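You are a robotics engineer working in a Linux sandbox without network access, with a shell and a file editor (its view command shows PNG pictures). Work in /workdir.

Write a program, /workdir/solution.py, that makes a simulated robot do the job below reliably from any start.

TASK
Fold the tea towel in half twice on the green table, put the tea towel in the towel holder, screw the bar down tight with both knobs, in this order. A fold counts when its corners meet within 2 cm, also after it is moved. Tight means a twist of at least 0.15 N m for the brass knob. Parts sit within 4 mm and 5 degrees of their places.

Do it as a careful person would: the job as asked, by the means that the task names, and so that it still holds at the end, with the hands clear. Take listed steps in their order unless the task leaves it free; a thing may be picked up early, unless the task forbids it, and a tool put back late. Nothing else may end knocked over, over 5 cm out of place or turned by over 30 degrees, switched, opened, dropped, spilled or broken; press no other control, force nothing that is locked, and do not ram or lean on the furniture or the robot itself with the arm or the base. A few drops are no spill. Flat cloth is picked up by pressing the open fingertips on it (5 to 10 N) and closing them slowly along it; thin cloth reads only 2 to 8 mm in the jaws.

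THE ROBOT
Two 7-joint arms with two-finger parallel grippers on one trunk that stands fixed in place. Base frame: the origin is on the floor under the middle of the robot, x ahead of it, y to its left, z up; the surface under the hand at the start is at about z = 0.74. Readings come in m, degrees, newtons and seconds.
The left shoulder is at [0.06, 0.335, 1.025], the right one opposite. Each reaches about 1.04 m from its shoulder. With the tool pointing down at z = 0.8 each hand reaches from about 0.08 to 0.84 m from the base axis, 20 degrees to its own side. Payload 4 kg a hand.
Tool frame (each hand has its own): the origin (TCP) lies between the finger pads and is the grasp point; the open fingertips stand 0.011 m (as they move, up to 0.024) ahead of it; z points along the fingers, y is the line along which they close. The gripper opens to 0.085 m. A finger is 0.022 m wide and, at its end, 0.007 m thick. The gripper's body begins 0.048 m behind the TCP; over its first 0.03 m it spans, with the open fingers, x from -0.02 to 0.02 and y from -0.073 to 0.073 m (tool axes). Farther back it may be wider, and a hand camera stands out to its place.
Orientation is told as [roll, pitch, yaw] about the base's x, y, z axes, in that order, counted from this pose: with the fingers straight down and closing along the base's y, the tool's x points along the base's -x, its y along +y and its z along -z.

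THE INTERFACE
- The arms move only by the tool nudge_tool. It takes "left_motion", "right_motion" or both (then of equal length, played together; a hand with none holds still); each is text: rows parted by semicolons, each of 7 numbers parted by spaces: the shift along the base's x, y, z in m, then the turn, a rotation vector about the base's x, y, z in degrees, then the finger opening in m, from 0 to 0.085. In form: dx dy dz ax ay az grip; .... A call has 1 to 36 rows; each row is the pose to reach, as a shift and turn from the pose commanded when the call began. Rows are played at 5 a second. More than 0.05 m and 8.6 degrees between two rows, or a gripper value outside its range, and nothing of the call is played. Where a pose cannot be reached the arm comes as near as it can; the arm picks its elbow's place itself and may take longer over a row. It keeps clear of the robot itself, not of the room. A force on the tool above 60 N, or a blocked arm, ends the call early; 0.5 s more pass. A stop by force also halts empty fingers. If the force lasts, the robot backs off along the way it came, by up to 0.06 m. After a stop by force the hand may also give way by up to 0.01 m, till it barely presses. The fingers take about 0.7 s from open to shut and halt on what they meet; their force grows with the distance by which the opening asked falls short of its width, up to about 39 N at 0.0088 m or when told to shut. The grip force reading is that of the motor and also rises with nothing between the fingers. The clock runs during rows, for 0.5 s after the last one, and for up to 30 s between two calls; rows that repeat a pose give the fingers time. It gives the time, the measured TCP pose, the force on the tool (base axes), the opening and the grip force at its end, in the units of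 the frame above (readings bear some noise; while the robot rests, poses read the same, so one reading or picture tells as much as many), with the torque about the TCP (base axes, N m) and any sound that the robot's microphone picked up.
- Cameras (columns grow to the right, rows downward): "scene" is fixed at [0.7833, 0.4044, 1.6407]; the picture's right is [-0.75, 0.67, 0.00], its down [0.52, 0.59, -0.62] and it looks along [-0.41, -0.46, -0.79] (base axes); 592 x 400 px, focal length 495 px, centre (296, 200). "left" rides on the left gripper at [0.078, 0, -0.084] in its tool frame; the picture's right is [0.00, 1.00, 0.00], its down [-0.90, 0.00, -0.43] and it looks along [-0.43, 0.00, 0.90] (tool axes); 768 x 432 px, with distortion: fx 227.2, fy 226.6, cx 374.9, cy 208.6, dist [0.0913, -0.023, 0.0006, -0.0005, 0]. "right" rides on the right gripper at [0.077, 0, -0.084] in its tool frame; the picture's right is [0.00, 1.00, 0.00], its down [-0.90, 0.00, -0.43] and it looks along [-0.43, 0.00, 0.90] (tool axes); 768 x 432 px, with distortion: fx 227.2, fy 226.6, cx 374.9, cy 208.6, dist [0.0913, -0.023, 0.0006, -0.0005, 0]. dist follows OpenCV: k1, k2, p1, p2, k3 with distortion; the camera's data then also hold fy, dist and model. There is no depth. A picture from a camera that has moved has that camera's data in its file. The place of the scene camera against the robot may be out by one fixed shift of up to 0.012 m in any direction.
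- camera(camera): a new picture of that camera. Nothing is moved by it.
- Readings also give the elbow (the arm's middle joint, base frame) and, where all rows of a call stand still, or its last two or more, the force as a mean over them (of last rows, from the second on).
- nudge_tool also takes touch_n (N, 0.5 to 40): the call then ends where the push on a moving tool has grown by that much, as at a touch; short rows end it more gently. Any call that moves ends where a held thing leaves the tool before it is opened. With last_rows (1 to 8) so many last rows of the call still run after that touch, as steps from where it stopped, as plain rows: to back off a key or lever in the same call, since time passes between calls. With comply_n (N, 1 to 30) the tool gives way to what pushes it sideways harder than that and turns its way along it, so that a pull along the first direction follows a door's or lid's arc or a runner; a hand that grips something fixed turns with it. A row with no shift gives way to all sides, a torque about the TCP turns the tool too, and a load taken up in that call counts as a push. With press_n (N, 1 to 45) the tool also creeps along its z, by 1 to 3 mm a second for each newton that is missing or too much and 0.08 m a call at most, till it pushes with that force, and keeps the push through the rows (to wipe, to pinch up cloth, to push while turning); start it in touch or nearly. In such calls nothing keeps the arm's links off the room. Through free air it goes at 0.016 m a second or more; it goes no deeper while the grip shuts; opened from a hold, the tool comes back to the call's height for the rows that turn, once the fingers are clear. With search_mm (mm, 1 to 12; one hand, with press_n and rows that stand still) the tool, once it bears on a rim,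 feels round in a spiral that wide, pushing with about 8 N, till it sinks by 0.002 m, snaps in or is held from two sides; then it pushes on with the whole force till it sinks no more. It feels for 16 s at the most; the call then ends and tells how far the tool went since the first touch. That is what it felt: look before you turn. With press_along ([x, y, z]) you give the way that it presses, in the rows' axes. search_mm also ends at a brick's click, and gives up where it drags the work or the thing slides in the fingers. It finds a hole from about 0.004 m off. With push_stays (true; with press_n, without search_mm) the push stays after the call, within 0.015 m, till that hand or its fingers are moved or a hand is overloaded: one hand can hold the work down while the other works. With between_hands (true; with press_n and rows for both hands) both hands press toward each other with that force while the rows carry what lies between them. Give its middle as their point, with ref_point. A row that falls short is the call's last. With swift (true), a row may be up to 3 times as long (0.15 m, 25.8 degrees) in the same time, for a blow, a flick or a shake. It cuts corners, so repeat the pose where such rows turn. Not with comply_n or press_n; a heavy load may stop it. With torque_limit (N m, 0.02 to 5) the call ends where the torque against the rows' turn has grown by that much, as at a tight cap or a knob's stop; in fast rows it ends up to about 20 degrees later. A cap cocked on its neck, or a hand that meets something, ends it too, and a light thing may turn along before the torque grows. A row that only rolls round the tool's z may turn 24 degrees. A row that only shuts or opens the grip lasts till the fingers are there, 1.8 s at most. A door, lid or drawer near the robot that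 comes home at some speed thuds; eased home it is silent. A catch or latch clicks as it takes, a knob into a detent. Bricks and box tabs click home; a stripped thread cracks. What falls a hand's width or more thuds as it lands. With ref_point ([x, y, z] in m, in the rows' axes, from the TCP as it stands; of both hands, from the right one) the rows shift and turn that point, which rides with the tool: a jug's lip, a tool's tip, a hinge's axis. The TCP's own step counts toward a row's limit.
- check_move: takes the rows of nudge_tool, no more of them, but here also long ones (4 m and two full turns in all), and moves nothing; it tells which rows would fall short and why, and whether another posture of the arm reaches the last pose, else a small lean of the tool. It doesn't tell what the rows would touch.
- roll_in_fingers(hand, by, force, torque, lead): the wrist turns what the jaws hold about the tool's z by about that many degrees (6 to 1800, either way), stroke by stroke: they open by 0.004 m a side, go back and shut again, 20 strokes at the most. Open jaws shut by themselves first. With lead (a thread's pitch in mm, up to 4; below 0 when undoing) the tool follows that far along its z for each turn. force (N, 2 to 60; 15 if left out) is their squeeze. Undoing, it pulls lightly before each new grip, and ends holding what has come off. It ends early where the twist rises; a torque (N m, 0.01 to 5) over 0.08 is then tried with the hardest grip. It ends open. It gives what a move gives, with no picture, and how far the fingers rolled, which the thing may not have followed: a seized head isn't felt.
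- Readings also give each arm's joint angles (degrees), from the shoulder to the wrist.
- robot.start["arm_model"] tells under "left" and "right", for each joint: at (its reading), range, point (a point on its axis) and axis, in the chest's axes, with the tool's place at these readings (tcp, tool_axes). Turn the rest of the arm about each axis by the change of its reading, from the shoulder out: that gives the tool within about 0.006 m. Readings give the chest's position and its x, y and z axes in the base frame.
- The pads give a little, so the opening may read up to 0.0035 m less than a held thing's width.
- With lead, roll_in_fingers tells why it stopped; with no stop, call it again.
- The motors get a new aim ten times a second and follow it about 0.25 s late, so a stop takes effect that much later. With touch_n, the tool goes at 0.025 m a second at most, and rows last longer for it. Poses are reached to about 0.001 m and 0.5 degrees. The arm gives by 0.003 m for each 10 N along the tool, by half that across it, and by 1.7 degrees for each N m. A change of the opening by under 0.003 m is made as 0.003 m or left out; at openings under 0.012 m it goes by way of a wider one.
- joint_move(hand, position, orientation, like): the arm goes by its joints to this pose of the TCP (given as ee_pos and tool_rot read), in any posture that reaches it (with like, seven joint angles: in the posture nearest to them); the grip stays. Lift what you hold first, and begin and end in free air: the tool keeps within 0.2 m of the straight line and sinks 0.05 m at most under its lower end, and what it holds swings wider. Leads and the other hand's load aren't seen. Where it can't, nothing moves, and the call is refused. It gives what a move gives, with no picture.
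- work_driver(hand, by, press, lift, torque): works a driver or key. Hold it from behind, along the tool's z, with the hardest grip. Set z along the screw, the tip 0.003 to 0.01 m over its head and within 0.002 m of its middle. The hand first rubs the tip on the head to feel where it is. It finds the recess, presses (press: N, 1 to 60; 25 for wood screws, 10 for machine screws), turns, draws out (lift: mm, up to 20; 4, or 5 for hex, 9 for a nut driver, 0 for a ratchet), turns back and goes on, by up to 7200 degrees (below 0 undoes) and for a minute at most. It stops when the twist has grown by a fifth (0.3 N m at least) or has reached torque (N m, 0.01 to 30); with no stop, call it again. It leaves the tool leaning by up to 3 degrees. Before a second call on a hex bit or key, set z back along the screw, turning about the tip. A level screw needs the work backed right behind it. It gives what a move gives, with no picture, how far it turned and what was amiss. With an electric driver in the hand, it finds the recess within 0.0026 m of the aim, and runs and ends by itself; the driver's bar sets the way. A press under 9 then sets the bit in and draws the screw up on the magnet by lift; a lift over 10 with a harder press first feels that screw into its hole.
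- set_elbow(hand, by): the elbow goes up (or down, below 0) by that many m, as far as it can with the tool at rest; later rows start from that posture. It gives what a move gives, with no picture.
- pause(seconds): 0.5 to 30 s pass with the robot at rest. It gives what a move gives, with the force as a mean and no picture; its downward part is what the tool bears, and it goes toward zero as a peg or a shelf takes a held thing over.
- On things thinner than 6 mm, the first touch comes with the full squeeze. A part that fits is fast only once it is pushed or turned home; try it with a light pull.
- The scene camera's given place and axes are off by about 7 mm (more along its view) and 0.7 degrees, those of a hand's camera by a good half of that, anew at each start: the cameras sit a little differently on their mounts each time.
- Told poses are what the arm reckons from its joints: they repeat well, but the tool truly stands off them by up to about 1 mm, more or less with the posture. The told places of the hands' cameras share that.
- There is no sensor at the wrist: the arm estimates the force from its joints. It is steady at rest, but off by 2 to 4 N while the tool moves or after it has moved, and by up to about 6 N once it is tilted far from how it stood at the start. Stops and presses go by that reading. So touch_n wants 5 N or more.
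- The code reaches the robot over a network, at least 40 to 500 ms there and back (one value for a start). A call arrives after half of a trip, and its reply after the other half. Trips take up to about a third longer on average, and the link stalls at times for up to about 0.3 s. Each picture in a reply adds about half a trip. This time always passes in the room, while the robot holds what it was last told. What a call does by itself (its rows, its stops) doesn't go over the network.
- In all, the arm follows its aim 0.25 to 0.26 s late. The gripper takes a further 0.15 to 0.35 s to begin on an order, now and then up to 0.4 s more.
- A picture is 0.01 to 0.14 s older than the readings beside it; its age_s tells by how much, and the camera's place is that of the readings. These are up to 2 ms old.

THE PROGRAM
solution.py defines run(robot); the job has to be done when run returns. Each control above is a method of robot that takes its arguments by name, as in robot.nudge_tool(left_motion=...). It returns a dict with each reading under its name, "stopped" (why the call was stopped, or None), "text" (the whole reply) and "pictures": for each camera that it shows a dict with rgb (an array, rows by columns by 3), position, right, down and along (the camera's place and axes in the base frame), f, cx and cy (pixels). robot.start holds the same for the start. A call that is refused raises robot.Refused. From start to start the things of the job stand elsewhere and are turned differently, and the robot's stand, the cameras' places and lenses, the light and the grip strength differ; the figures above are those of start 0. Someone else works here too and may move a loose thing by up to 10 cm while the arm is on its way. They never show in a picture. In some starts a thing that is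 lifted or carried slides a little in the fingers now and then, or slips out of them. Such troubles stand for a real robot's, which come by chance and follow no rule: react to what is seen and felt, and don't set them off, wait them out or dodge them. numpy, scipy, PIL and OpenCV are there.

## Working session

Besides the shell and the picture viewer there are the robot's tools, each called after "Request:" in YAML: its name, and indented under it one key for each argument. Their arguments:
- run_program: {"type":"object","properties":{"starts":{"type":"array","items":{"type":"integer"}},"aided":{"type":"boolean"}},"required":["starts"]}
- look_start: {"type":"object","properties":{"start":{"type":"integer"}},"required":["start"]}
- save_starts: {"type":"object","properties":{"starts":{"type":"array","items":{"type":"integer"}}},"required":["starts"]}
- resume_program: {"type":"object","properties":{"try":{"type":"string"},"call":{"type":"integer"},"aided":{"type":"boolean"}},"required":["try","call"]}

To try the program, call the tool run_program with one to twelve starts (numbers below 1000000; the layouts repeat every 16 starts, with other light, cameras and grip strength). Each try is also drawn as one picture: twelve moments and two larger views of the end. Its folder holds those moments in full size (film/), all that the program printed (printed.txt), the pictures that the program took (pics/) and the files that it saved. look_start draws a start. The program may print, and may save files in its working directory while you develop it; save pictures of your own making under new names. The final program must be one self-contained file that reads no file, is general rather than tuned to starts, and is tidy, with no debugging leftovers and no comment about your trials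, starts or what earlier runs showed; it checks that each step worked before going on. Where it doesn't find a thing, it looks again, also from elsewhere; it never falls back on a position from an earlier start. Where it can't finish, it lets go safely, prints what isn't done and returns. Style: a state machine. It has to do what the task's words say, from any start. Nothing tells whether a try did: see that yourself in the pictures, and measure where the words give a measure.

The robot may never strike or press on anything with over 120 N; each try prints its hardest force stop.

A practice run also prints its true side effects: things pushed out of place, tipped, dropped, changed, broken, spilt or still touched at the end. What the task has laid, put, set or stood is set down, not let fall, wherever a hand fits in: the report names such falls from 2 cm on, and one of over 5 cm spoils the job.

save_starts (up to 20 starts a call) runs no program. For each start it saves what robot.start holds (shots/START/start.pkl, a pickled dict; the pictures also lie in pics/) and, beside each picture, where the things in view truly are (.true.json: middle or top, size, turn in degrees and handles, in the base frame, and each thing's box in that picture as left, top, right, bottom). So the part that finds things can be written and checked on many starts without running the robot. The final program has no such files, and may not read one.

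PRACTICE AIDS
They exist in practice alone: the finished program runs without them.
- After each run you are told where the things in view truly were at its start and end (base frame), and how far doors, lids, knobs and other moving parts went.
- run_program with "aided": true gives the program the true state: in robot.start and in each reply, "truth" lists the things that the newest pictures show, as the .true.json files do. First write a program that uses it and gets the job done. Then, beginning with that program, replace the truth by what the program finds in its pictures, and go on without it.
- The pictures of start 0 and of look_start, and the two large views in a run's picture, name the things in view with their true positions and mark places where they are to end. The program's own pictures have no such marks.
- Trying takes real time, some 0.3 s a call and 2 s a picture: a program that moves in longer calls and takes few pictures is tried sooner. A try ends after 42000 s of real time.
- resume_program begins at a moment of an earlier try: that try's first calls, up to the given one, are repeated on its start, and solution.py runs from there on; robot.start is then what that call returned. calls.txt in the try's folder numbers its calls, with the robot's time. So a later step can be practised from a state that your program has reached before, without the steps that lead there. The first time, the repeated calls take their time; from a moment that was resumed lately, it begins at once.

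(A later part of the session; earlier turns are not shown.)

Request:
run_program:
  starts: [0,1,2,3,4,5,6,7,8,9,10,11]
  aided: true

```text
start 0: the program ran to its end; ended at 292 s after 164 calls; force stops 0; side effects: none; picture: runs/017_start0/film.png
truly, at the start (base frame, m): tea towel middle [0.585, 0.08, 0.741], its own corners [[0.802, -0.074, 0.741], [0.804, 0.237, 0.741], [0.366, 0.238, 0.741], [0.367, -0.077, 0.742]], 99% lying open; green table top [0.675, 0.29, 0.74], turned 90.0 degrees; towel holder top [0.515, -0.265, 0.748], turned -180.0 degrees; holder bar middle [0.5, -0.097, 0.748], turned -179.0 degrees; brass knob middle [0.718, -0.122, 0.749], turned 95.0 degrees; brass knob middle [0.749, -0.182, 0.749], turned 97.0 degrees; towel holder middle [0.515, -0.265, 0.772], turned -180.0 degrees
truly, at the end (base frame, m): tea towel middle [0.508, -0.259, 0.751], its own corners [[0.593, -0.168, 0.757], [0.59, -0.164, 0.749], [0.593, -0.164, 0.751], [0.595, -0.163, 0.755]], 26% lying open; green table top [0.675, 0.29, 0.74], turned 90.0 degrees; towel holder top [0.515, -0.265, 0.748], turned -180.0 degrees; holder bar middle [0.5, -0.097, 0.748], turned -179.0 degrees; brass knob middle [0.718, -0.122, 0.749], turned 95.0 degrees; brass knob middle [0.749, -0.182, 0.749], turned 97.0 degrees; towel holder middle [0.515, -0.265, 0.772], turned -180.0 degrees; yellow t-shirt middle [0.601, 0.53, 0.742], its own corners (two of the hem, then the upper outer ends) [[0.369, 0.364, 0.742], [0.369, 0.697, 0.742], [0.716, 0.783, 0.743], [0.716, 0.278, 0.743]], the middle of its top edge [0.804, 0.53, 0.742], 100% lying open

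start 1: the program ran to its end; ended at 251 s after 127 calls; force stops 0; side effects: none; picture: runs/017_start1/film.png
truly, at the start (base frame, m): tea towel middle [0.585, 0.08, 0.741], its own corners [[0.802, -0.074, 0.741], [0.804, 0.237, 0.741], [0.366, 0.238, 0.741], [0.367, -0.077, 0.742]], 99% lying open; green table top [0.675, 0.29, 0.74], turned 90.0 degrees; towel holder top [0.515, -0.265, 0.748], turned -180.0 degrees; holder bar middle [0.517, -0.117, 0.748], turned 177.0 degrees; brass knob middle [0.743, -0.156, 0.749], turned 117.0 degrees; brass knob middle [0.714, -0.248, 0.749], turned 73.0 degrees; towel holder middle [0.515, -0.265, 0.772], turned -180.0 degrees
truly, at the end (base frame, m): tea towel middle [0.51, -0.251, 0.753], its own corners [[0.603, -0.169, 0.756], [0.597, -0.164, 0.749], [0.6, -0.164, 0.751], [0.603, -0.163, 0.755]], 25% lying open; green table top [0.675, 0.29, 0.74], turned 90.0 degrees; towel holder top [0.515, -0.265, 0.748], turned -180.0 degrees; holder bar middle [0.517, -0.117, 0.748], turned 177.0 degrees; brass knob middle [0.743, -0.156, 0.749], turned 117.0 degrees; brass knob middle [0.714, -0.248, 0.749], turned 73.0 degrees; towel holder middle [0.515, -0.265, 0.772], turned -180.0 degrees; yellow t-shirt middle [0.601, 0.53, 0.742], its own corners (two of the hem, then the upper outer ends) [[0.369, 0.364, 0.742], [0.369, 0.697, 0.742], [0.716, 0.783, 0.743], [0.716, 0.278, 0.743]], the middle of its top edge [0.804, 0.53, 0.742], 100% lying open; filter leaflet middle [0.648, -0.15, 0.533], turned -90.0 degrees

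start 2: the program ran to its end; ended at 166 s after 121 calls; force stops 0; side effects: none; picture: runs/017_start2/film.png
truly, at the start (base frame, m): tea towel middle [0.585, 0.08, 0.741], its own corners [[0.802, -0.074, 0.741], [0.804, 0.237, 0.741], [0.366, 0.238, 0.741], [0.367, -0.077, 0.742]], 99% lying open; green table top [0.675, 0.29, 0.74], turned 90.0 degrees; towel holder top [0.515, -0.265, 0.748], turned -180.0 degrees; holder bar middle [0.543, -0.095, 0.748], turned -180.0 degrees; brass knob middle [0.77, -0.172, 0.749], turned 67.0 degrees; brass knob middle [0.745, -0.125, 0.749], turned 75.0 degrees; towel holder middle [0.515, -0.265, 0.772], turned -180.0 degrees
truly, at the end (base frame, m): tea towel middle [0.585, 0.08, 0.741], its own corners [[0.802, -0.074, 0.741], [0.804, 0.237, 0.741], [0.366, 0.238, 0.741], [0.367, -0.077, 0.742]], 99% lying open; towel holder top [0.515, -0.271, 0.748], turned -180.0 degrees; holder bar middle [0.515, -0.126, 0.748], turned -180.0 degrees; brass knob middle [0.77, -0.172, 0.749], turned 67.0 degrees; brass knob middle [0.745, -0.125, 0.749], turned 75.0 degrees; towel holder middle [0.515, -0.271, 0.772], turned -180.0 degrees; yellow t-shirt middle [0.601, 0.53, 0.742], its own corners (two of the hem, then the upper outer ends) [[0.369, 0.364, 0.742], [0.369, 0.697, 0.742], [0.716, 0.783, 0.743], [0.716, 0.278, 0.743]], the middle of its top edge [0.804, 0.53, 0.742], 100% lying open

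start 3: the program ran to its end; ended at 254 s after 166 calls; force stops 0; side effects: none; picture: runs/017_start3/film.png
truly, at the start (base frame, m): tea towel middle [0.585, 0.08, 0.741], its own corners [[0.802, -0.074, 0.741], [0.804, 0.237, 0.741], [0.366, 0.238, 0.741], [0.367, -0.077, 0.742]], 99% lying open; green table top [0.675, 0.29, 0.74], turned 90.0 degrees; towel holder top [0.515, -0.265, 0.748], turned -180.0 degrees; holder bar middle [0.512, -0.113, 0.748], turned 174.0 degrees; brass knob middle [0.746, -0.096, 0.749], turned 69.0 degrees; brass knob middle [0.712, -0.143, 0.749], turned 83.0 degrees; towel holder middle [0.515, -0.265, 0.772], turned -180.0 degrees; yellow t-shirt middle [0.601, 0.53, 0.742], its own corners (two of the hem, then the upper outer ends) [[0.369, 0.364, 0.742], [0.369, 0.697, 0.742], [0.716, 0.783, 0.743], [0.716, 0.278, 0.743]], the middle of its top edge [0.804, 0.53, 0.742], 100% lying open
truly, at the end (base frame, m): tea towel middle [0.513, -0.253, 0.753], its own corners [[0.599, -0.171, 0.755], [0.594, -0.167, 0.749], [0.597, -0.166, 0.751], [0.598, -0.163, 0.753]], 24% lying open; green table top [0.675, 0.29, 0.74], turned 90.0 degrees; towel holder top [0.515, -0.265, 0.748], turned -180.0 degrees; holder bar middle [0.512, -0.113, 0.748], turned 174.0 degrees; brass knob middle [0.746, -0.096, 0.749], turned 69.0 degrees; brass knob middle [0.712, -0.143, 0.749], turned 83.0 degrees; towel holder middle [0.515, -0.265, 0.772], turned -180.0 degrees; yellow t-shirt middle [0.601, 0.53, 0.742], its own corners (two of the hem, then the upper outer ends) [[0.369, 0.364, 0.742], [0.369, 0.697, 0.742], [0.716, 0.783, 0.743], [0.716, 0.278, 0.743]], the middle of its top edge [0.804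, 0.53, 0.742], 100% lying open

start 4: the program ran to its end; ended at 263 s after 143 calls; force stops 0; side effects: none; picture: runs/017_start4/film.png
truly, at the start (base frame, m): tea towel middle [0.585, 0.08, 0.741], its own corners [[0.802, -0.074, 0.741], [0.804, 0.237, 0.741], [0.366, 0.238, 0.741], [0.367, -0.077, 0.742]], 99% lying open; green table top [0.675, 0.29, 0.74], turned 90.0 degrees; towel holder top [0.515, -0.265, 0.748], turned -180.0 degrees; holder bar middle [0.514, -0.119, 0.748], turned -178.0 degrees; brass knob middle [0.726, -0.111, 0.749], turned 80.0 degrees; brass knob middle [0.754, -0.249, 0.749], turned 66.0 degrees; towel holder middle [0.515, -0.265, 0.772], turned -180.0 degrees
truly, at the end (base frame, m): tea towel middle [0.51, -0.253, 0.752], its own corners [[0.606, -0.172, 0.756], [0.598, -0.164, 0.749], [0.602, -0.164, 0.751], [0.607, -0.163, 0.757]], 26% lying open; green table top [0.675, 0.29, 0.74], turned 90.0 degrees; towel holder top [0.515, -0.265, 0.748], turned -180.0 degrees; holder bar middle [0.514, -0.119, 0.748], turned -178.0 degrees; brass knob middle [0.726, -0.111, 0.749], turned 80.0 degrees; brass knob middle [0.754, -0.249, 0.749], turned 66.0 degrees; towel holder middle [0.515, -0.265, 0.772], turned -180.0 degrees; yellow t-shirt middle [0.601, 0.53, 0.742], its own corners (two of the hem, then the upper outer ends) [[0.369, 0.364, 0.742], [0.369, 0.697, 0.742], [0.716, 0.783, 0.743], [0.716, 0.278, 0.743]], the middle of its top edge [0.804, 0.53, 0.742], 100% lying open; filter leaflet middle [0.648, -0.15, 0.533], turned -90.0 degrees

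start 5: the program ran to its end; ended at 165 s after 99 calls; force stops 0; side effects: none; picture: runs/017_start5/film.png
truly, at the start (base frame, m): tea towel middle [0.585, 0.08, 0.741], its own corners [[0.802, -0.074, 0.741], [0.804, 0.237, 0.741], [0.366, 0.238, 0.741], [0.367, -0.077, 0.742]], 99% lying open; green table top [0.675, 0.29, 0.74], turned 90.0 degrees; towel holder top [0.515, -0.265, 0.748], turned -180.0 degrees; holder bar middle [0.515, -0.109, 0.748], turned -176.0 degrees; brass knob middle [0.759, -0.148, 0.749], turned 118.0 degrees; brass knob middle [0.72, -0.228, 0.749], turned 94.0 degrees; towel holder middle [0.515, -0.265, 0.772], turned -180.0 degrees
truly, at the end (base frame, m): tea towel middle [0.585, 0.08, 0.741], its own corners [[0.802, -0.074, 0.741], [0.804, 0.237, 0.741], [0.366, 0.238, 0.741], [0.367, -0.077, 0.742]], 99% lying open; green table top [0.675, 0.29, 0.74], turned 90.0 degrees; towel holder top [0.515, -0.265, 0.748], turned -180.0 degrees; holder bar middle [0.515, -0.121, 0.748], turned 179.0 degrees; brass knob middle [0.759, -0.148, 0.749], turned 118.0 degrees; brass knob middle [0.72, -0.228, 0.749], turned 94.0 degrees; towel holder middle [0.515, -0.265, 0.772], turned -180.0 degrees; yellow t-shirt middle [0.601, 0.53, 0.742], its own corners (two of the hem, then the upper outer ends) [[0.369, 0.364, 0.742], [0.369, 0.697, 0.742], [0.716, 0.783, 0.743], [0.716, 0.278, 0.743]], the middle of its top edge [0.804, 0.53, 0.742], 100% lying open

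start 6: the program ran to its end; ended at 283 s after 153 calls; force stops 0; side effects: none; picture: runs/017_start6/film.png
truly, at the start (base frame, m): tea towel middle [0.585, 0.08, 0.741], its own corners [[0.802, -0.075, 0.741], [0.804, 0.236, 0.741], [0.366, 0.237, 0.741], [0.367, -0.077, 0.742]], 99% lying open; green table top [0.675, 0.29, 0.74], turned 90.0 degrees; towel holder top [0.515, -0.265, 0.748], turned -180.0 degrees; holder bar middle [0.595, -0.1, 0.748], turned 180.0 degrees; brass knob middle [0.758, -0.15, 0.749], turned 63.0 degrees; brass knob middle [0.765, -0.226, 0.749], turned 62.0 degrees; towel holder middle [0.515, -0.265, 0.772], turned -180.0 degrees
truly, at the end (base frame, m): tea towel middle [0.505, -0.256, 0.753], its own corners [[0.597, -0.175, 0.755], [0.582, -0.167, 0.749], [0.585, -0.166, 0.751], [0.59, -0.164, 0.755]], 25% lying open; green table top [0.675, 0.29, 0.74], turned 90.0 degrees; towel holder top [0.515, -0.265, 0.748], turned -180.0 degrees; holder bar middle [0.595, -0.1, 0.748], turned 180.0 degrees; brass knob middle [0.758, -0.15, 0.749], turned 63.0 degrees; brass knob middle [0.765, -0.226, 0.749], turned 62.0 degrees; towel holder middle [0.515, -0.265, 0.772], turned -180.0 degrees; yellow t-shirt middle [0.601, 0.53, 0.742], its own corners (two of the hem, then the upper outer ends) [[0.37, 0.363, 0.742], [0.37, 0.696, 0.742], [0.716, 0.782, 0.743], [0.716, 0.278, 0.743]], the middle of its top edge [0.804, 0.53, 0.742], 100% lying open; filter leaflet middle [0.648, -0.15, 0.533], turned -90.0 degrees

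start 7: the program ran to its end; ended at 290 s after 179 calls; force stops 0; side effects: none; picture: runs/017_start7/film.png
truly, at the start (base frame, m): tea towel middle [0.585, 0.08, 0.741], its own corners [[0.802, -0.074, 0.741], [0.804, 0.237, 0.741], [0.366, 0.238, 0.741], [0.367, -0.077, 0.742]], 99% lying open; green table top [0.675, 0.29, 0.74], turned 90.0 degrees; towel holder top [0.515, -0.265, 0.748], turned -180.0 degrees; holder bar middle [0.5, -0.105, 0.748], turned -176.0 degrees; brass knob middle [0.695, -0.098, 0.749], turned 69.0 degrees; brass knob middle [0.712, -0.163, 0.749], turned 119.0 degrees; towel holder middle [0.515, -0.265, 0.772], turned -180.0 degrees
truly, at the end (base frame, m): tea towel middle [0.508, -0.254, 0.752], its own corners [[0.597, -0.167, 0.765], [0.585, -0.162, 0.764], [0.587, -0.162, 0.767], [0.594, -0.161, 0.771]], 26% lying open; green table top [0.675, 0.29, 0.74], turned 90.0 degrees; towel holder top [0.515, -0.265, 0.748], turned -180.0 degrees; holder bar middle [0.5, -0.105, 0.748], turned -176.0 degrees; brass knob middle [0.695, -0.098, 0.749], turned 69.0 degrees; brass knob middle [0.712, -0.163, 0.749], turned 119.0 degrees; towel holder middle [0.515, -0.265, 0.772], turned -180.0 degrees; yellow t-shirt middle [0.601, 0.53, 0.742], its own corners (two of the hem, then the upper outer ends) [[0.369, 0.364, 0.742], [0.369, 0.697, 0.742], [0.716, 0.783, 0.743], [0.716, 0.278, 0.743]], the middle of its top edge [0.804, 0.53, 0.742], 100% lying open

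start 8: the program ran to its end; ended at 157 s after 90 calls; force stops 0; side effects: none; picture: runs/017_start8/film.png
truly, at the start (base frame, m): tea towel middle [0.585, 0.08, 0.741], its own corners [[0.802, -0.074, 0.741], [0.804, 0.237, 0.741], [0.366, 0.238, 0.741], [0.367, -0.077, 0.742]], 99% lying open; green table top [0.675, 0.29, 0.74], turned 90.0 degrees; towel holder top [0.515, -0.265, 0.748], turned -180.0 degrees; holder bar middle [0.523, -0.123, 0.748], turned -177.0 degrees; brass knob middle [0.709, -0.113, 0.749], turned 72.0 degrees; brass knob middle [0.7, -0.247, 0.749], turned 90.0 degrees; towel holder middle [0.515, -0.265, 0.772], turned -180.0 degrees
truly, at the end (base frame, m): tea towel middle [0.585, 0.08, 0.741], its own corners [[0.802, -0.074, 0.741], [0.804, 0.237, 0.741], [0.366, 0.238, 0.741], [0.367, -0.077, 0.742]], 99% lying open; towel holder top [0.515, -0.265, 0.748], turned -180.0 degrees; holder bar middle [0.517, -0.119, 0.748], turned 180.0 degrees; brass knob middle [0.709, -0.113, 0.749], turned 72.0 degrees; brass knob middle [0.7, -0.247, 0.749], turned 90.0 degrees; towel holder middle [0.515, -0.265, 0.772], turned -180.0 degrees; yellow t-shirt middle [0.601, 0.53, 0.742], its own corners (two of the hem, then the upper outer ends) [[0.369, 0.364, 0.742], [0.369, 0.697, 0.742], [0.716, 0.783, 0.743], [0.716, 0.278, 0.743]], the middle of its top edge [0.804, 0.53, 0.742], 100% lying open

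start 9: the program ran to its end; ended at 219 s after 135 calls; force stops 0; side effects: none; picture: runs/017_start9/film.png
truly, at the start (base frame, m): tea towel middle [0.585, 0.08, 0.741], its own corners [[0.802, -0.074, 0.741], [0.804, 0.237, 0.741], [0.366, 0.238, 0.741], [0.367, -0.077, 0.742]], 99% lying open; green table top [0.675, 0.29, 0.74], turned 90.0 degrees; towel holder top [0.515, -0.265, 0.748], turned -180.0 degrees; holder bar middle [0.51, -0.115, 0.748], turned 176.0 degrees; brass knob middle [0.697, -0.125, 0.749], turned 91.0 degrees; brass knob middle [0.704, -0.26, 0.749], turned 120.0 degrees; towel holder middle [0.515, -0.265, 0.772], turned -180.0 degrees
truly, at the end (base frame, m): tea towel middle [0.515, -0.25, 0.753], its own corners [[0.61, -0.178, 0.762], [0.603, -0.168, 0.749], [0.607, -0.163, 0.751], [0.611, -0.163, 0.754]], 26% lying open; green table top [0.675, 0.29, 0.74], turned 90.0 degrees; towel holder top [0.515, -0.265, 0.748], turned -180.0 degrees; holder bar middle [0.51, -0.115, 0.748], turned 176.0 degrees; brass knob middle [0.697, -0.125, 0.749], turned 91.0 degrees; brass knob middle [0.704, -0.26, 0.749], turned 120.0 degrees; towel holder middle [0.515, -0.265, 0.772], turned -180.0 degrees; yellow t-shirt middle [0.601, 0.53, 0.742], its own corners (two of the hem, then the upper outer ends) [[0.369, 0.364, 0.742], [0.369, 0.697, 0.742], [0.716, 0.783, 0.743], [0.716, 0.278, 0.743]], the middle of its top edge [0.804, 0.53, 0.742], 100% lying open

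start 10: the program ran to its end; ended at 286 s after 184 calls; force stops 0; side effects: none; picture: runs/017_start10/film.png
truly, at the start (base frame, m): tea towel middle [0.585, 0.08, 0.741], its own corners [[0.802, -0.074, 0.741], [0.804, 0.237, 0.741], [0.366, 0.238, 0.741], [0.367, -0.077, 0.742]], 99% lying open; green table top [0.675, 0.29, 0.74], turned 90.0 degrees; towel holder top [0.515, -0.265, 0.748], turned -180.0 degrees; holder bar middle [0.52, -0.095, 0.748], turned 179.0 degrees; brass knob middle [0.736, -0.152, 0.749], turned 123.0 degrees; brass knob middle [0.731, -0.215, 0.749], turned 84.0 degrees; towel holder middle [0.515, -0.265, 0.772], turned -180.0 degrees
truly, at the end (base frame, m): tea towel middle [0.517, 0.009, 0.748], its own corners [[0.507, -0.187, 0.756], [0.643, 0.083, 0.741], [0.646, 0.08, 0.742], [0.642, 0.082, 0.755]], 37% lying open; green table top [0.675, 0.29, 0.74], turned 90.0 degrees; towel holder top [0.515, -0.265, 0.748], turned -180.0 degrees; holder bar middle [0.52, -0.095, 0.748], turned 179.0 degrees; brass knob middle [0.736, -0.152, 0.749], turned 123.0 degrees; brass knob middle [0.731, -0.215, 0.749], turned 84.0 degrees; towel holder middle [0.515, -0.265, 0.772], turned -180.0 degrees; yellow t-shirt middle [0.601, 0.53, 0.742], its own corners (two of the hem, then the upper outer ends) [[0.369, 0.364, 0.742], [0.369, 0.697, 0.742], [0.716, 0.783, 0.743], [0.716, 0.278, 0.743]], the middle of its top edge [0.804, 0.53, 0.742], 100% lying open

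start 11: the program ran to its end; ended at 160 s after 124 calls; force stops 0; side effects: none; picture: runs/017_start11/film.png
truly, at the start (base frame, m): tea towel middle [0.585, 0.08, 0.741], its own corners [[0.802, -0.075, 0.741], [0.804, 0.236, 0.741], [0.366, 0.237, 0.741], [0.367, -0.077, 0.742]], 99% lying open; green table top [0.675, 0.29, 0.74], turned 90.0 degrees; towel holder top [0.515, -0.265, 0.748], turned -180.0 degrees; holder bar middle [0.497, -0.12, 0.748], turned 176.0 degrees; brass knob middle [0.702, -0.129, 0.749], turned 77.0 degrees; brass knob middle [0.727, -0.228, 0.749], turned 67.0 degrees; towel holder middle [0.515, -0.265, 0.772], turned -180.0 degrees
truly, at the end (base frame, m): tea towel middle [0.585, 0.08, 0.741], its own corners [[0.802, -0.075, 0.741], [0.804, 0.236, 0.741], [0.366, 0.237, 0.741], [0.367, -0.077, 0.742]], 99% lying open; towel holder top [0.515, -0.265, 0.748], turned -180.0 degrees; holder bar middle [0.513, -0.121, 0.748], turned 180.0 degrees; brass knob middle [0.702, -0.129, 0.749], turned 77.0 degrees; brass knob middle [0.727, -0.228, 0.749], turned 67.0 degrees; towel holder middle [0.515, -0.265, 0.772], turned -180.0 degrees; yellow t-shirt middle [0.601, 0.53, 0.742], its own corners (two of the hem, then the upper outer ends) [[0.37, 0.363, 0.742], [0.37, 0.696, 0.742], [0.716, 0.782, 0.743], [0.716, 0.278, 0.743]], the middle of its top edge [0.804, 0.53, 0.742], 100% lying open
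```

```bash
cd /workdir; for s in 2 5 8 11; do echo "== $s"; grep -v PARTS runs/017_start$s/printed.txt | cut -c1-170 | grep -v '^\.\.\.'; done
```

```text
== 2
variant 2
>> survey call 0 t=0 real=0
>> lay_bar call 16 t=20 real=58
   SAW find_end [ 0.372  -0.2655  0.7915]
   SAW find_end [ 0.6573 -0.2654  0.7915]
   SAW find_holder (array([ 0.5147, -0.2654,  0.7915]), 0.02, 0.2853)
   SAW find_bar (array([ 0.5424, -0.0958,  0.756 ]), 0.33, 0.2842)
   SAW take_bar [0.0008 0.002  0.    ]
   SAW bar_in_hand {'slide': np.float64(-0.0), 'drop': np.float64(0.0), 'rise': np.float64(-0.0)}
lay_bar: the holder has moved
   NOTE 49 stopped in row 5 (right hand): the held thing left the tool; the commanded pose is now the measured one
letting go: stopped in row 5 (right hand): the held thing left the tool; the commanded pose is now the measured one
>> lay_bar call 49 t=70 real=229
   SAW find_end [ 0.3723 -0.2652  0.7915]
   SAW find_end [ 0.6571 -0.2651  0.7915]
   SAW find_holder (array([ 0.5147, -0.2652,  0.7915]), 0.02, 0.2848)
   SAW find_bar (array([ 0.5299, -0.1687,  0.756 ]), 3.24, 0.2914)
lay_bar: the bar cannot be found
>> lay_bar call 82 t=110 real=375
   SAW find_end [ 0.3717 -0.2718  0.7915]
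   SAW find_end [ 0.657  -0.2711  0.7915]
   SAW find_holder (array([ 0.5144, -0.2714,  0.7915]), 0.15, 0.2853)
   SAW find_bar (array([ 0.5113, -0.1073,  0.756 ]), -0.08, 0.2841)
   SAW take_bar [0.0006 0.0024 0.    ]
   SAW bar_in_hand {'slide': np.float64(-0.0015399227872229288), 'drop': np.float64(0.0), 'rise': np.float64(0.0)}
lay_bar: the holder has moved
Not done: lay the bar on; tighten the first knob; tighten the second knob
   TRUE END c1 [0.804, 0.237, 0.741] rel [[-438, 1, 0], [-437, -314, 1], [-2, -311, 0]] max 538 top 0.753
END t=166 real=565
== 5
variant 5
>> survey call 0 t=0 real=0
>> lay_bar call 16 t=23 real=77
   NOTE 18 left hand out of reach, approached as far as the arm can: row 2 (row 2: the arm would meet the other arm; short by 0.015 m and 0.0 degrees)
lay_bar: the left hand fell short of its aim
>> lay_bar call 19 t=30 real=95
   SAW find_end [ 0.3697 -0.2649  0.7915]
   SAW find_end [ 0.6543 -0.2642  0.7915]
   SAW find_holder (array([ 0.512 , -0.2646,  0.7915]), 0.14, 0.2846)
   SAW find_bar (array([ 0.5103, -0.1087,  0.756 ]), 4.2, 0.2862)
   SAW take_bar [ 0.0035 -0.0006  0.    ]
   SAW bar_in_hand {'slide': np.float64(-0.0), 'drop': np.float64(-0.0), 'rise': np.float64(0.0)}
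lay_bar: the holder has moved
>> lay_bar call 56 t=94 real=300
   SAW find_end [ 0.3693 -0.2647  0.7915]
   SAW find_end [ 0.6543 -0.2637  0.7915]
   SAW find_holder (array([ 0.5118, -0.2642,  0.7915]), 0.21, 0.285)
   SAW find_bar (array([ 0.5121, -0.121 ,  0.756 ]), -0.58, 0.2864)
   SAW take_bar [ 0.0033 -0.0003  0.    ]
   SAW bar_in_hand {'slide': np.float64(-0.0022807852243807948), 'drop': np.float64(-0.0), 'rise': np.float64(0.0)}
lay_bar: the holder has moved
Not done: lay the bar on; tighten the first knob; tighten the second knob
   TRUE END c1 [0.804, 0.237, 0.741] rel [[-438, 1, 0], [-437, -314, 1], [-2, -311, 0]] max 538 top 0.753
END t=165 real=528
== 8
variant 8
>> survey call 0 t=0 real=0
>> lay_bar call 16 t=26 real=77
   NOTE 18 left hand out of reach, approached as far as the arm can: row 3 (row 3: the arm would meet the other arm; short by 0.021 m and 0.0 degrees)
lay_bar: the left hand fell short of its aim
>> lay_bar call 19 t=33 real=95
   SAW find_end [ 0.3734 -0.2643  0.7915]
   SAW find_end [ 0.6586 -0.2639  0.7915]
   SAW find_holder (array([ 0.516 , -0.2641,  0.7915]), 0.07, 0.2852)
   SAW find_bar (array([ 0.523 , -0.1224,  0.756 ]), 2.59, 0.285)
   SAW take_bar [-0.0015  0.0008  0.    ]
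   SAW bar_in_hand {'slide': np.float64(0.0012274214433674047), 'drop': np.float64(-0.0), 'rise': np.float64(-0.0)}
lay_bar: the holder has moved
>> lay_bar call 53 t=90 real=272
   SAW find_end [ 0.3734 -0.2639  0.7915]
   SAW find_end [ 0.6585 -0.2639  0.7915]
   SAW find_holder (array([ 0.516 , -0.2639,  0.7915]), -0.0, 0.2852)
   SAW find_bar (array([ 0.5157, -0.1186,  0.756 ]), 0.0, 0.2848)
   SAW take_bar [-0.0009  0.0007  0.    ]
   SAW bar_in_hand {'slide': np.float64(0.0), 'drop': np.float64(0.0), 'rise': np.float64(-0.0)}
lay_bar: the holder has moved
Not done: lay the bar on; tighten the first knob; tighten the second knob
   TRUE END c1 [0.804, 0.237, 0.741] rel [[-438, 1, 0], [-437, -314, 1], [-2, -311, 0]] max 538 top 0.753
END t=157 real=479
== 11
variant 11
>> survey call 0 t=0 real=0
>> lay_bar call 16 t=18 real=57
   SAW find_end [ 0.3718 -0.2654  0.7915]
   SAW find_end [ 0.6567 -0.2652  0.7915]
   SAW find_holder (array([ 0.5143, -0.2653,  0.7915]), 0.05, 0.2849)
   SAW find_bar (array([ 0.4972, -0.1202,  0.756 ]), -3.85, 0.2818)
   SAW take_bar [-0.0003 -0.0002  0.    ]
   SAW bar_in_hand {'slide': np.float64(0.0), 'drop': np.float64(0.0), 'rise': np.float64(-0.859110324503754)}
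lay_bar: the holder has moved
>> lay_bar call 52 t=65 real=210
   SAW find_end [ 0.3723 -0.2651  0.7915]
   SAW find_end [ 0.6565 -0.2654  0.7915]
   SAW find_holder (array([ 0.5144, -0.2653,  0.7915]), -0.06, 0.2843)
   SAW find_bar (array([ 0.514, -0.119,  0.756]), 0.03, 0.2819)
   SAW take_bar [-0.0002 -0.0005  0.    ]
   SAW bar_in_hand {'slide': np.float64(0.0013311931198162208), 'drop': np.float64(0.0), 'rise': np.float64(-0.0)}
lay_bar: the holder has moved
>> lay_bar call 87 t=110 real=366
   SAW find_end [ 0.3718 -0.2654  0.7915]
   SAW find_end [ 0.6565 -0.2651  0.7915]
   SAW find_holder (array([ 0.5141, -0.2653,  0.7915]), 0.05, 0.2848)
   SAW find_bar (array([ 0.5147, -0.1203,  0.756 ]), -0.21, 0.2818)
   SAW take_bar [ 0.0002 -0.0003  0.    ]
   SAW bar_in_hand {'slide': np.float64(0.0), 'drop': np.float64(-0.0), 'rise': np.float64(-1.043134145996664)}
lay_bar: the holder has moved
Not done: lay the bar on; tighten the first knob; tighten the second knob
   TRUE END c1 [0.804, 0.236, 0.741] rel [[-438, 1, 0], [-437, -313, 1], [-2, -311, 0]] max 538 top 0.753
END t=160 real=529
```

```bash
cd /workdir; for s in 0 1 3 4 6 7 9 10; do echo "== $s"; grep -v 'PARTS\|SAW lift_edge\|SAW find_end\|^>> clear_way\|^>> check\|^>> survey\|TRUE END\|^\.\.\.' runs/017_start$s/printed.txt | cut -c1-150 ; done
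```

```text
== 0
variant 0
   SAW find_holder (array([ 0.5142, -0.2651,  0.7915]), 0.07, 0.2847)
   SAW find_bar (array([ 0.499 , -0.0975,  0.756 ]), 1.01, 0.2835)
>> fold_once call 30 t=44 real=138
   PINCH {'left': ([0.3675, 0.202], 2.4), 'right': ([0.3664, -0.0412], 2.9)}
   TRUE fold_once c1 [0.63, 0.263, 0.741] rel [[3, -1, 1], [-5, -310, 15], [-6, -313, 0]] max 313 top 0.757
After step 1 the left corners are 1 mm apart.
After step 1 the right corners are 5 mm apart.
   TRUE check_towel c1 [0.63, 0.263, 0.741] rel [[3, -1, 1], [-5, -310, 15], [-6, -313, 0]] max 313 top 0.757
   SAW find_holder (array([ 0.5145, -0.2651,  0.7915]), 0.11, 0.2849)
   SAW find_bar (array([ 0.4988, -0.0975,  0.756 ]), 0.99, 0.2839)
>> fold_twice call 72 t=132 real=757
   PINCH {'left': ([0.5964, -0.0495], 7.7), 'right': ([0.4325, -0.0524], 6.7)}
   TRUE fold_twice c1 [0.636, 0.165, 0.741] rel [[3, -1, 1], [8, 0, 4], [5, -8, 6]] max 11 top 0.758
After step 2 the left corners are 12 mm apart.
   TRUE check_towel c1 [0.636, 0.165, 0.741] rel [[3, -1, 1], [8, 0, 4], [5, -8, 6]] max 11 top 0.758
   SAW find_holder (array([ 0.5145, -0.265 ,  0.7915]), 0.01, 0.2847)
>> stow call 110 t=203 real=1376
   PINCH {'right': ([0.4879, 0.0062], 4.0)}
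   TRUE stow c1 [0.59, -0.164, 0.749] rel [[3, 0, 2], [5, 1, 6], [-1, -22, 7]] max 24 top 0.772
   SAW find_holder (array([ 0.5144, -0.2652,  0.7915]), 0.06, 0.2845)
After step 3 the left corners are 9 mm apart.
   TRUE check_stowed c1 [0.59, -0.164, 0.749] rel [[3, 0, 2], [5, 1, 6], [3, -4, 8]] max 9 top 0.766
>> lay_bar call 164 t=292 real=2195
END t=292 real=2195
== 1
variant 1
>> fold_once call 16 t=24 real=83
   PINCH {'left': ([0.3661, 0.2], 2.4), 'right': ([0.3671, -0.04], 2.4)}
   TRUE fold_once c1 [0.627, 0.266, 0.741] rel [[4, -1, 2], [5, -312, 9], [1, -314, 0]] max 314 top 0.752
After step 1 the left corners are 1 mm apart.
After step 1 the right corners are 2 mm apart.
   TRUE check_towel c1 [0.627, 0.266, 0.741] rel [[4, -1, 2], [5, -312, 9], [1, -314, 0]] max 314 top 0.752
>> fold_twice call 44 t=88 real=527
   PINCH {'left': ([0.6009, -0.0508], 7.6), 'right': ([0.4377, -0.052], 6.8)}
   TRUE fold_twice c1 [0.639, 0.161, 0.741] rel [[3, 0, 2], [8, 0, 8], [4, -7, 8]] max 11 top 0.758
After step 2 the left corners are 11 mm apart.
   TRUE check_towel c1 [0.639, 0.161, 0.741] rel [[3, 0, 2], [8, 0, 8], [4, -7, 8]] max 11 top 0.758
   SAW find_holder (array([ 0.5149, -0.2641,  0.7915]), 0.13, 0.2844)
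>> stow call 81 t=162 real=1031
   PINCH {'right': ([0.4814, 0.0093], 4.4)}
   TRUE stow c1 [0.597, -0.164, 0.749] rel [[3, 0, 2], [6, 1, 7], [3, -11, 7]] max 13 top 0.776
   SAW find_holder (array([ 0.515 , -0.264 ,  0.7915]), 0.05, 0.2843)
After step 3 the left corners are 7 mm apart.
   TRUE check_stowed c1 [0.597, -0.164, 0.749] rel [[3, 0, 2], [6, 1, 6], [6, -5, 7]] max 10 top 0.773
>> lay_bar call 127 t=250 real=1798
END t=250 real=1798
== 3
variant 3
   NOTE 8 left hand out of reach, approached as far as the arm can: row 1 (row 1: the arm would meet the other arm; short by 0.026 m and 0.0 degrees)
   NOTE 9 left hand out of reach, approached as far as the arm can: row 1 (row 1: the arm would meet the other arm; short by 0.016 m and 0.0 degrees)
   NOTE 10 left hand out of reach, approached as far as the arm can: row 1 (row 1: the arm would meet the other arm; short by 0.004 m and 0.0 degrees)
   NOTE 11 left hand out of reach, approached as far as the arm can: row 1 (row 1: the arm would meet the other arm; short by 0.026 m and 0.0 degrees)
   NOTE 22 left hand out of reach, approached as far as the arm can: row 3 (row 3: the arm would meet the other arm; short by 0.041 m and 0.0 degrees)
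clear_way: the left hand fell short of its aim
   TRUE check_towel c1 [0.804, 0.237, 0.741] rel [[-438, 1, 0], [-437, -314, 1], [-2, -311, 0]] max 538 top 0.753
   SAW find_holder (array([ 0.5161, -0.2643,  0.7915]), 0.07, 0.2845)
   SAW find_bar (array([ 0.5123, -0.1134,  0.756 ]), -6.22, 0.2837)
>> fold_once call 42 t=54 real=173
   PINCH {'left': ([0.3671, 0.2026], 2.3), 'right': ([0.3683, -0.0401], 2.3)}
   TRUE fold_once c1 [0.626, 0.267, 0.741] rel [[4, -1, 1], [8, -312, 10], [3, -314, 0]] max 314 top 0.753
After step 1 the left corners are 1 mm apart.
After step 1 the right corners are 3 mm apart.
   TRUE check_towel c1 [0.626, 0.267, 0.741] rel [[4, -1, 1], [8, -312, 10], [3, -314, 0]] max 314 top 0.753
>> fold_twice call 71 t=106 real=557
   PINCH {'left': ([0.6032, -0.0471], 7.9), 'right': ([0.4397, -0.0522], 6.3)}
   TRUE fold_twice c1 [0.638, 0.166, 0.741] rel [[3, -1, 1], [7, 6, 6], [2, -4, 6]] max 11 top 0.766
After step 2 the left corners are 10 mm apart.
   TRUE check_towel c1 [0.638, 0.166, 0.741] rel [[3, -1, 1], [7, 6, 6], [2, -4, 6]] max 11 top 0.766
   SAW find_holder (array([ 0.5159, -0.2645,  0.7915]), 0.06, 0.285)
>> stow call 112 t=168 real=990
   PINCH {'right': ([0.4917, 0.0159], 10.9)}
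   TRUE stow c1 [0.594, -0.167, 0.749] rel [[3, 0, 1], [5, 2, 7], [7, -15, 5]] max 17 top 0.783
   SAW find_holder (array([ 0.5159, -0.2643,  0.7915]), 0.03, 0.2847)
After step 3 the left corners are 10 mm apart.
   TRUE check_stowed c1 [0.594, -0.167, 0.749] rel [[3, 1, 2], [4, 4, 4], [5, -4, 6]] max 9 top 0.783
>> lay_bar call 166 t=254 real=1732
END t=254 real=1732
== 4
variant 4
>> fold_once call 16 t=25 real=74
   PINCH {'left': ([0.368, 0.201], 2.7), 'right': ([0.3673, -0.041], 2.4)}
   TRUE fold_once c1 [0.63, 0.264, 0.741] rel [[5, -3, 1], [-6, -315, 12], [-8, -314, 0]] max 315 top 0.755
After step 1 the left corners are 1 mm apart.
After step 1 the right corners are 3 mm apart.
   TRUE check_towel c1 [0.63, 0.264, 0.741] rel [[5, -3, 1], [-6, -315, 12], [-8, -314, 0]] max 315 top 0.755
>> fold_twice call 44 t=91 real=579
   PINCH {'left': ([0.594, -0.053], 5.3), 'right': ([0.432, -0.0493], 7.1)}
   TRUE fold_twice c1 [0.642, 0.159, 0.741] rel [[5, -3, 2], [10, -1, 8], [8, -20, 5]] max 22 top 0.759
After step 2 the left corners are 18 mm apart.
   TRUE check_towel c1 [0.638, 0.189, 0.741] rel [[5, -2, 2], [10, 1, 8], [11, -17, 5]] max 21 top 0.759
   SAW find_holder (array([ 0.5156, -0.2649,  0.7915]), -0.01, 0.2846)
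>> stow call 97 t=184 real=1326
   PINCH {'right': ([0.4901, 0.0204], 7.1)}
   TRUE stow c1 [0.598, -0.164, 0.749] rel [[4, 0, 2], [9, 1, 8], [11, -27, 5]] max 30 top 0.772
   SAW find_holder (array([ 0.5156, -0.2647,  0.7915]), 0.04, 0.2846)
After step 3 the left corners are 10 mm apart.
   TRUE check_stowed c1 [0.598, -0.164, 0.749] rel [[4, 0, 2], [9, 1, 8], [8, -8, 7]] max 13 top 0.772
>> lay_bar call 143 t=262 real=2036
END t=262 real=2036
== 6
variant 6
   SAW find_holder (array([ 0.5146, -0.2659,  0.7915]), -0.04, 0.2851)
   SAW find_bar (array([ 0.5952, -0.1016,  0.756 ]), -0.22, 0.2842)
>> fold_once call 30 t=45 real=135
   PINCH {'left': ([0.3671, 0.202], 2.4), 'right': ([0.3664, -0.0417], 2.9)}
   TRUE fold_once c1 [0.629, 0.265, 0.741] rel [[4, -1, 2], [-4, -313, 12], [-6, -314, 0]] max 314 top 0.755
After step 1 the left corners are 1 mm apart.
After step 1 the right corners are 3 mm apart.
   TRUE check_towel c1 [0.629, 0.265, 0.741] rel [[4, -1, 2], [-4, -313, 12], [-6, -314, 0]] max 314 top 0.755
>> fold_twice call 59 t=115 real=664
   PINCH {'left': ([0.5955, -0.0488], 6.5), 'right': ([0.431, -0.0507], 3.1)}
   TRUE fold_twice c1 [0.639, 0.163, 0.741] rel [[3, 0, 2], [7, 1, 7], [-2, -10, 11]] max 15 top 0.761
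After step 2 the left corners are 15 mm apart.
   TRUE check_towel c1 [0.639, 0.163, 0.741] rel [[3, 0, 2], [7, 1, 7], [-2, -10, 11]] max 15 top 0.761
   SAW find_holder (array([ 0.5146, -0.2662,  0.7915]), -0.05, 0.2845)
>> stow call 99 t=188 real=1263
   PINCH {'right': ([0.4811, 0.0108], 4.3)}
   TRUE stow c1 [0.582, -0.167, 0.749] rel [[3, 1, 2], [8, 2, 6], [5, -11, 6]] max 13 top 0.779
   SAW find_holder (array([ 0.5146, -0.2663,  0.7915]), -0.01, 0.2844)
After step 3 the left corners are 15 mm apart.
   TRUE check_stowed c1 [0.582, -0.167, 0.749] rel [[3, 1, 2], [8, 3, 6], [15, -8, 6]] max 18 top 0.776
>> lay_bar call 153 t=282 real=2120
END t=282 real=2121
== 7
variant 7
   SAW find_holder (array([ 0.514 , -0.2634,  0.7915]), 0.08, 0.2849)
   SAW find_bar (array([ 0.499 , -0.1038,  0.756 ]), 3.96, 0.2843)
>> fold_once call 33 t=44 real=134
   NOTE 43 stopped in row 22 (right hand): the held thing left the tool; the commanded pose is now the measured one
   PINCH {'left': ([0.3661, 0.2], 2.5), 'right': ([0.3659, -0.0397], 2.5)}
   TRUE fold_once c1 [0.625, 0.264, 0.741] rel [[3, -1, 1], [-3, -313, 11], [-4, -313, 0]] max 313 top 0.754
After step 1 the left corners are 1 mm apart.
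After step 1 the right corners are 4 mm apart.
   TRUE check_towel c1 [0.625, 0.264, 0.741] rel [[3, -1, 1], [-3, -313, 11], [-4, -313, 0]] max 313 top 0.754
   SAW find_holder (array([ 0.5143, -0.2635,  0.7915]), 0.02, 0.285)
   SAW find_bar (array([ 0.4987, -0.104 ,  0.756 ]), 3.96, 0.284)
>> fold_twice call 76 t=122 real=604
   PINCH {'left': ([0.5897, -0.0521], 5.3), 'right': ([0.4267, -0.049], 6.8)}
   TRUE fold_twice c1 [0.635, 0.159, 0.741] rel [[3, -1, 1], [11, 3, 7], [-2, -42, 20]] max 49 top 0.765
After step 2 the left corners are 15 mm apart.
   TRUE check_towel c1 [0.625, 0.212, 0.741] rel [[3, 0, 1], [10, 6, 2], [11, -10, 4]] max 16 top 0.764
   SAW find_holder (array([ 0.514 , -0.2634,  0.7915]), 0.04, 0.285)
>> stow call 133 t=214 real=1279
   PINCH {'right': ([0.4784, 0.0317], 5.9)}
   TRUE stow c1 [0.584, -0.16, 0.765] rel [[3, -1, 2], [10, 0, 4], [15, -11, -6]] max 20 top 0.769
   SAW find_holder (array([ 0.5143, -0.2633,  0.7915]), 0.03, 0.2844)
After step 3 the left corners are 6 mm apart.
   TRUE check_stowed c1 [0.585, -0.162, 0.764] rel [[2, 0, 3], [9, 1, 7], [12, -5, 1]] max 13 top 0.771
>> lay_bar call 179 t=289 real=1912
END t=289 real=1912
== 9
variant 9
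>> fold_once call 16 t=19 real=69
   PINCH {'left': ([0.365, 0.202], 2.3), 'right': ([0.3674, -0.0406], 2.3)}
   TRUE fold_once c1 [0.624, 0.27, 0.741] rel [[2, 0, 2], [13, -311, 10], [8, -314, 0]] max 314 top 0.754
After step 1 the left corners are 1 mm apart.
After step 1 the right corners are 4 mm apart.
   TRUE check_towel c1 [0.624, 0.27, 0.741] rel [[2, 0, 2], [13, -311, 10], [8, -314, 0]] max 314 top 0.754
>> fold_twice call 44 t=75 real=482
   PINCH {'left': ([0.603, -0.044], 7.3), 'right': ([0.445, -0.0537], 7.5)}
   TRUE fold_twice c1 [0.635, 0.171, 0.741] rel [[3, 0, 2], [8, 4, 6], [3, -4, 7]] max 11 top 0.761
After step 2 the left corners are 9 mm apart.
   TRUE check_towel c1 [0.635, 0.171, 0.741] rel [[3, 0, 2], [8, 4, 6], [3, -4, 7]] max 11 top 0.761
   SAW find_holder (array([ 0.5164, -0.2641,  0.7915]), 0.07, 0.2848)
>> stow call 81 t=134 real=897
   PINCH {'right': ([0.4952, 0.0108], 9.1)}
   TRUE stow c1 [0.603, -0.168, 0.749] rel [[3, 0, 2], [6, 1, 8], [-1, -20, 7]] max 22 top 0.781
   SAW find_holder (array([ 0.5166, -0.264 ,  0.7915]), 0.08, 0.2844)
After step 3 the left corners are 12 mm apart.
   TRUE check_stowed c1 [0.603, -0.168, 0.749] rel [[4, 5, 2], [8, 5, 5], [7, -10, 13]] max 19 top 0.772
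>> lay_bar call 135 t=219 real=1632
END t=219 real=1632
== 10
variant 10
   SAW find_holder (array([ 0.5145, -0.2662,  0.7915]), -0.03, 0.2854)
   SAW find_bar (array([ 0.519 , -0.0966,  0.756 ]), -0.75, 0.283)
>> fold_once call 30 t=41 real=120
   PINCH {'left': ([0.3674, 0.202], 2.3), 'right': ([0.3664, -0.041], 2.6)}
   TRUE fold_once c1 [0.629, 0.264, 0.741] rel [[5, -2, 1], [-5, -315, 11], [-6, -314, 0]] max 315 top 0.754
After step 1 the left corners are 0 mm apart.
After step 1 the right corners are 4 mm apart.
   TRUE check_towel c1 [0.629, 0.264, 0.741] rel [[5, -2, 1], [-5, -315, 11], [-6, -314, 0]] max 315 top 0.754
   SAW find_holder (array([ 0.5146, -0.2663,  0.7915]), -0.06, 0.285)
   SAW find_bar (array([ 0.5192, -0.0969,  0.756 ]), -0.72, 0.2833)
>> fold_twice call 72 t=120 real=644
   PINCH {'left': ([0.5941, -0.0526], 2.6), 'right': ([0.43, -0.051], 5.6)}
   TRUE fold_twice c1 [0.636, 0.162, 0.741] rel [[4, -2, 1], [8, -2, 10], [-133, -181, 0]] max 228 top 0.781
After step 2 the left corners are 10 mm apart.
   TRUE check_towel c1 [0.636, 0.162, 0.741] rel [[4, -2, 1], [8, -2, 10], [-133, -181, 0]] max 228 top 0.781
   SAW find_holder (array([ 0.5147, -0.2663,  0.7915]), -0.07, 0.2853)
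>> stow call 110 t=181 real=1102
   PINCH {'right': ([0.4786, 0.0068], 3.3)}
   TRUE stow c1 [0.643, 0.083, 0.741] rel [[3, -3, 1], [-1, -1, 14], [-141, -267, 48]] max 306 top 0.813
stow: a corner of the towel is hidden
   TRUE check_towel c1 [0.643, 0.083, 0.741] rel [[3, -3, 1], [-1, -1, 14], [-136, -270, 15]] max 303 top 0.782
check_towel: the towel lies in disorder
   TRUE check_towel c1 [0.643, 0.083, 0.741] rel [[3, -3, 1], [-1, -1, 14], [-136, -270, 15]] max 303 top 0.782
check_towel: the towel lies in disorder
Not done: put the towel in the holder; lay the bar on; tighten the first knob; tighten the second knob
END t=286 real=1876
```

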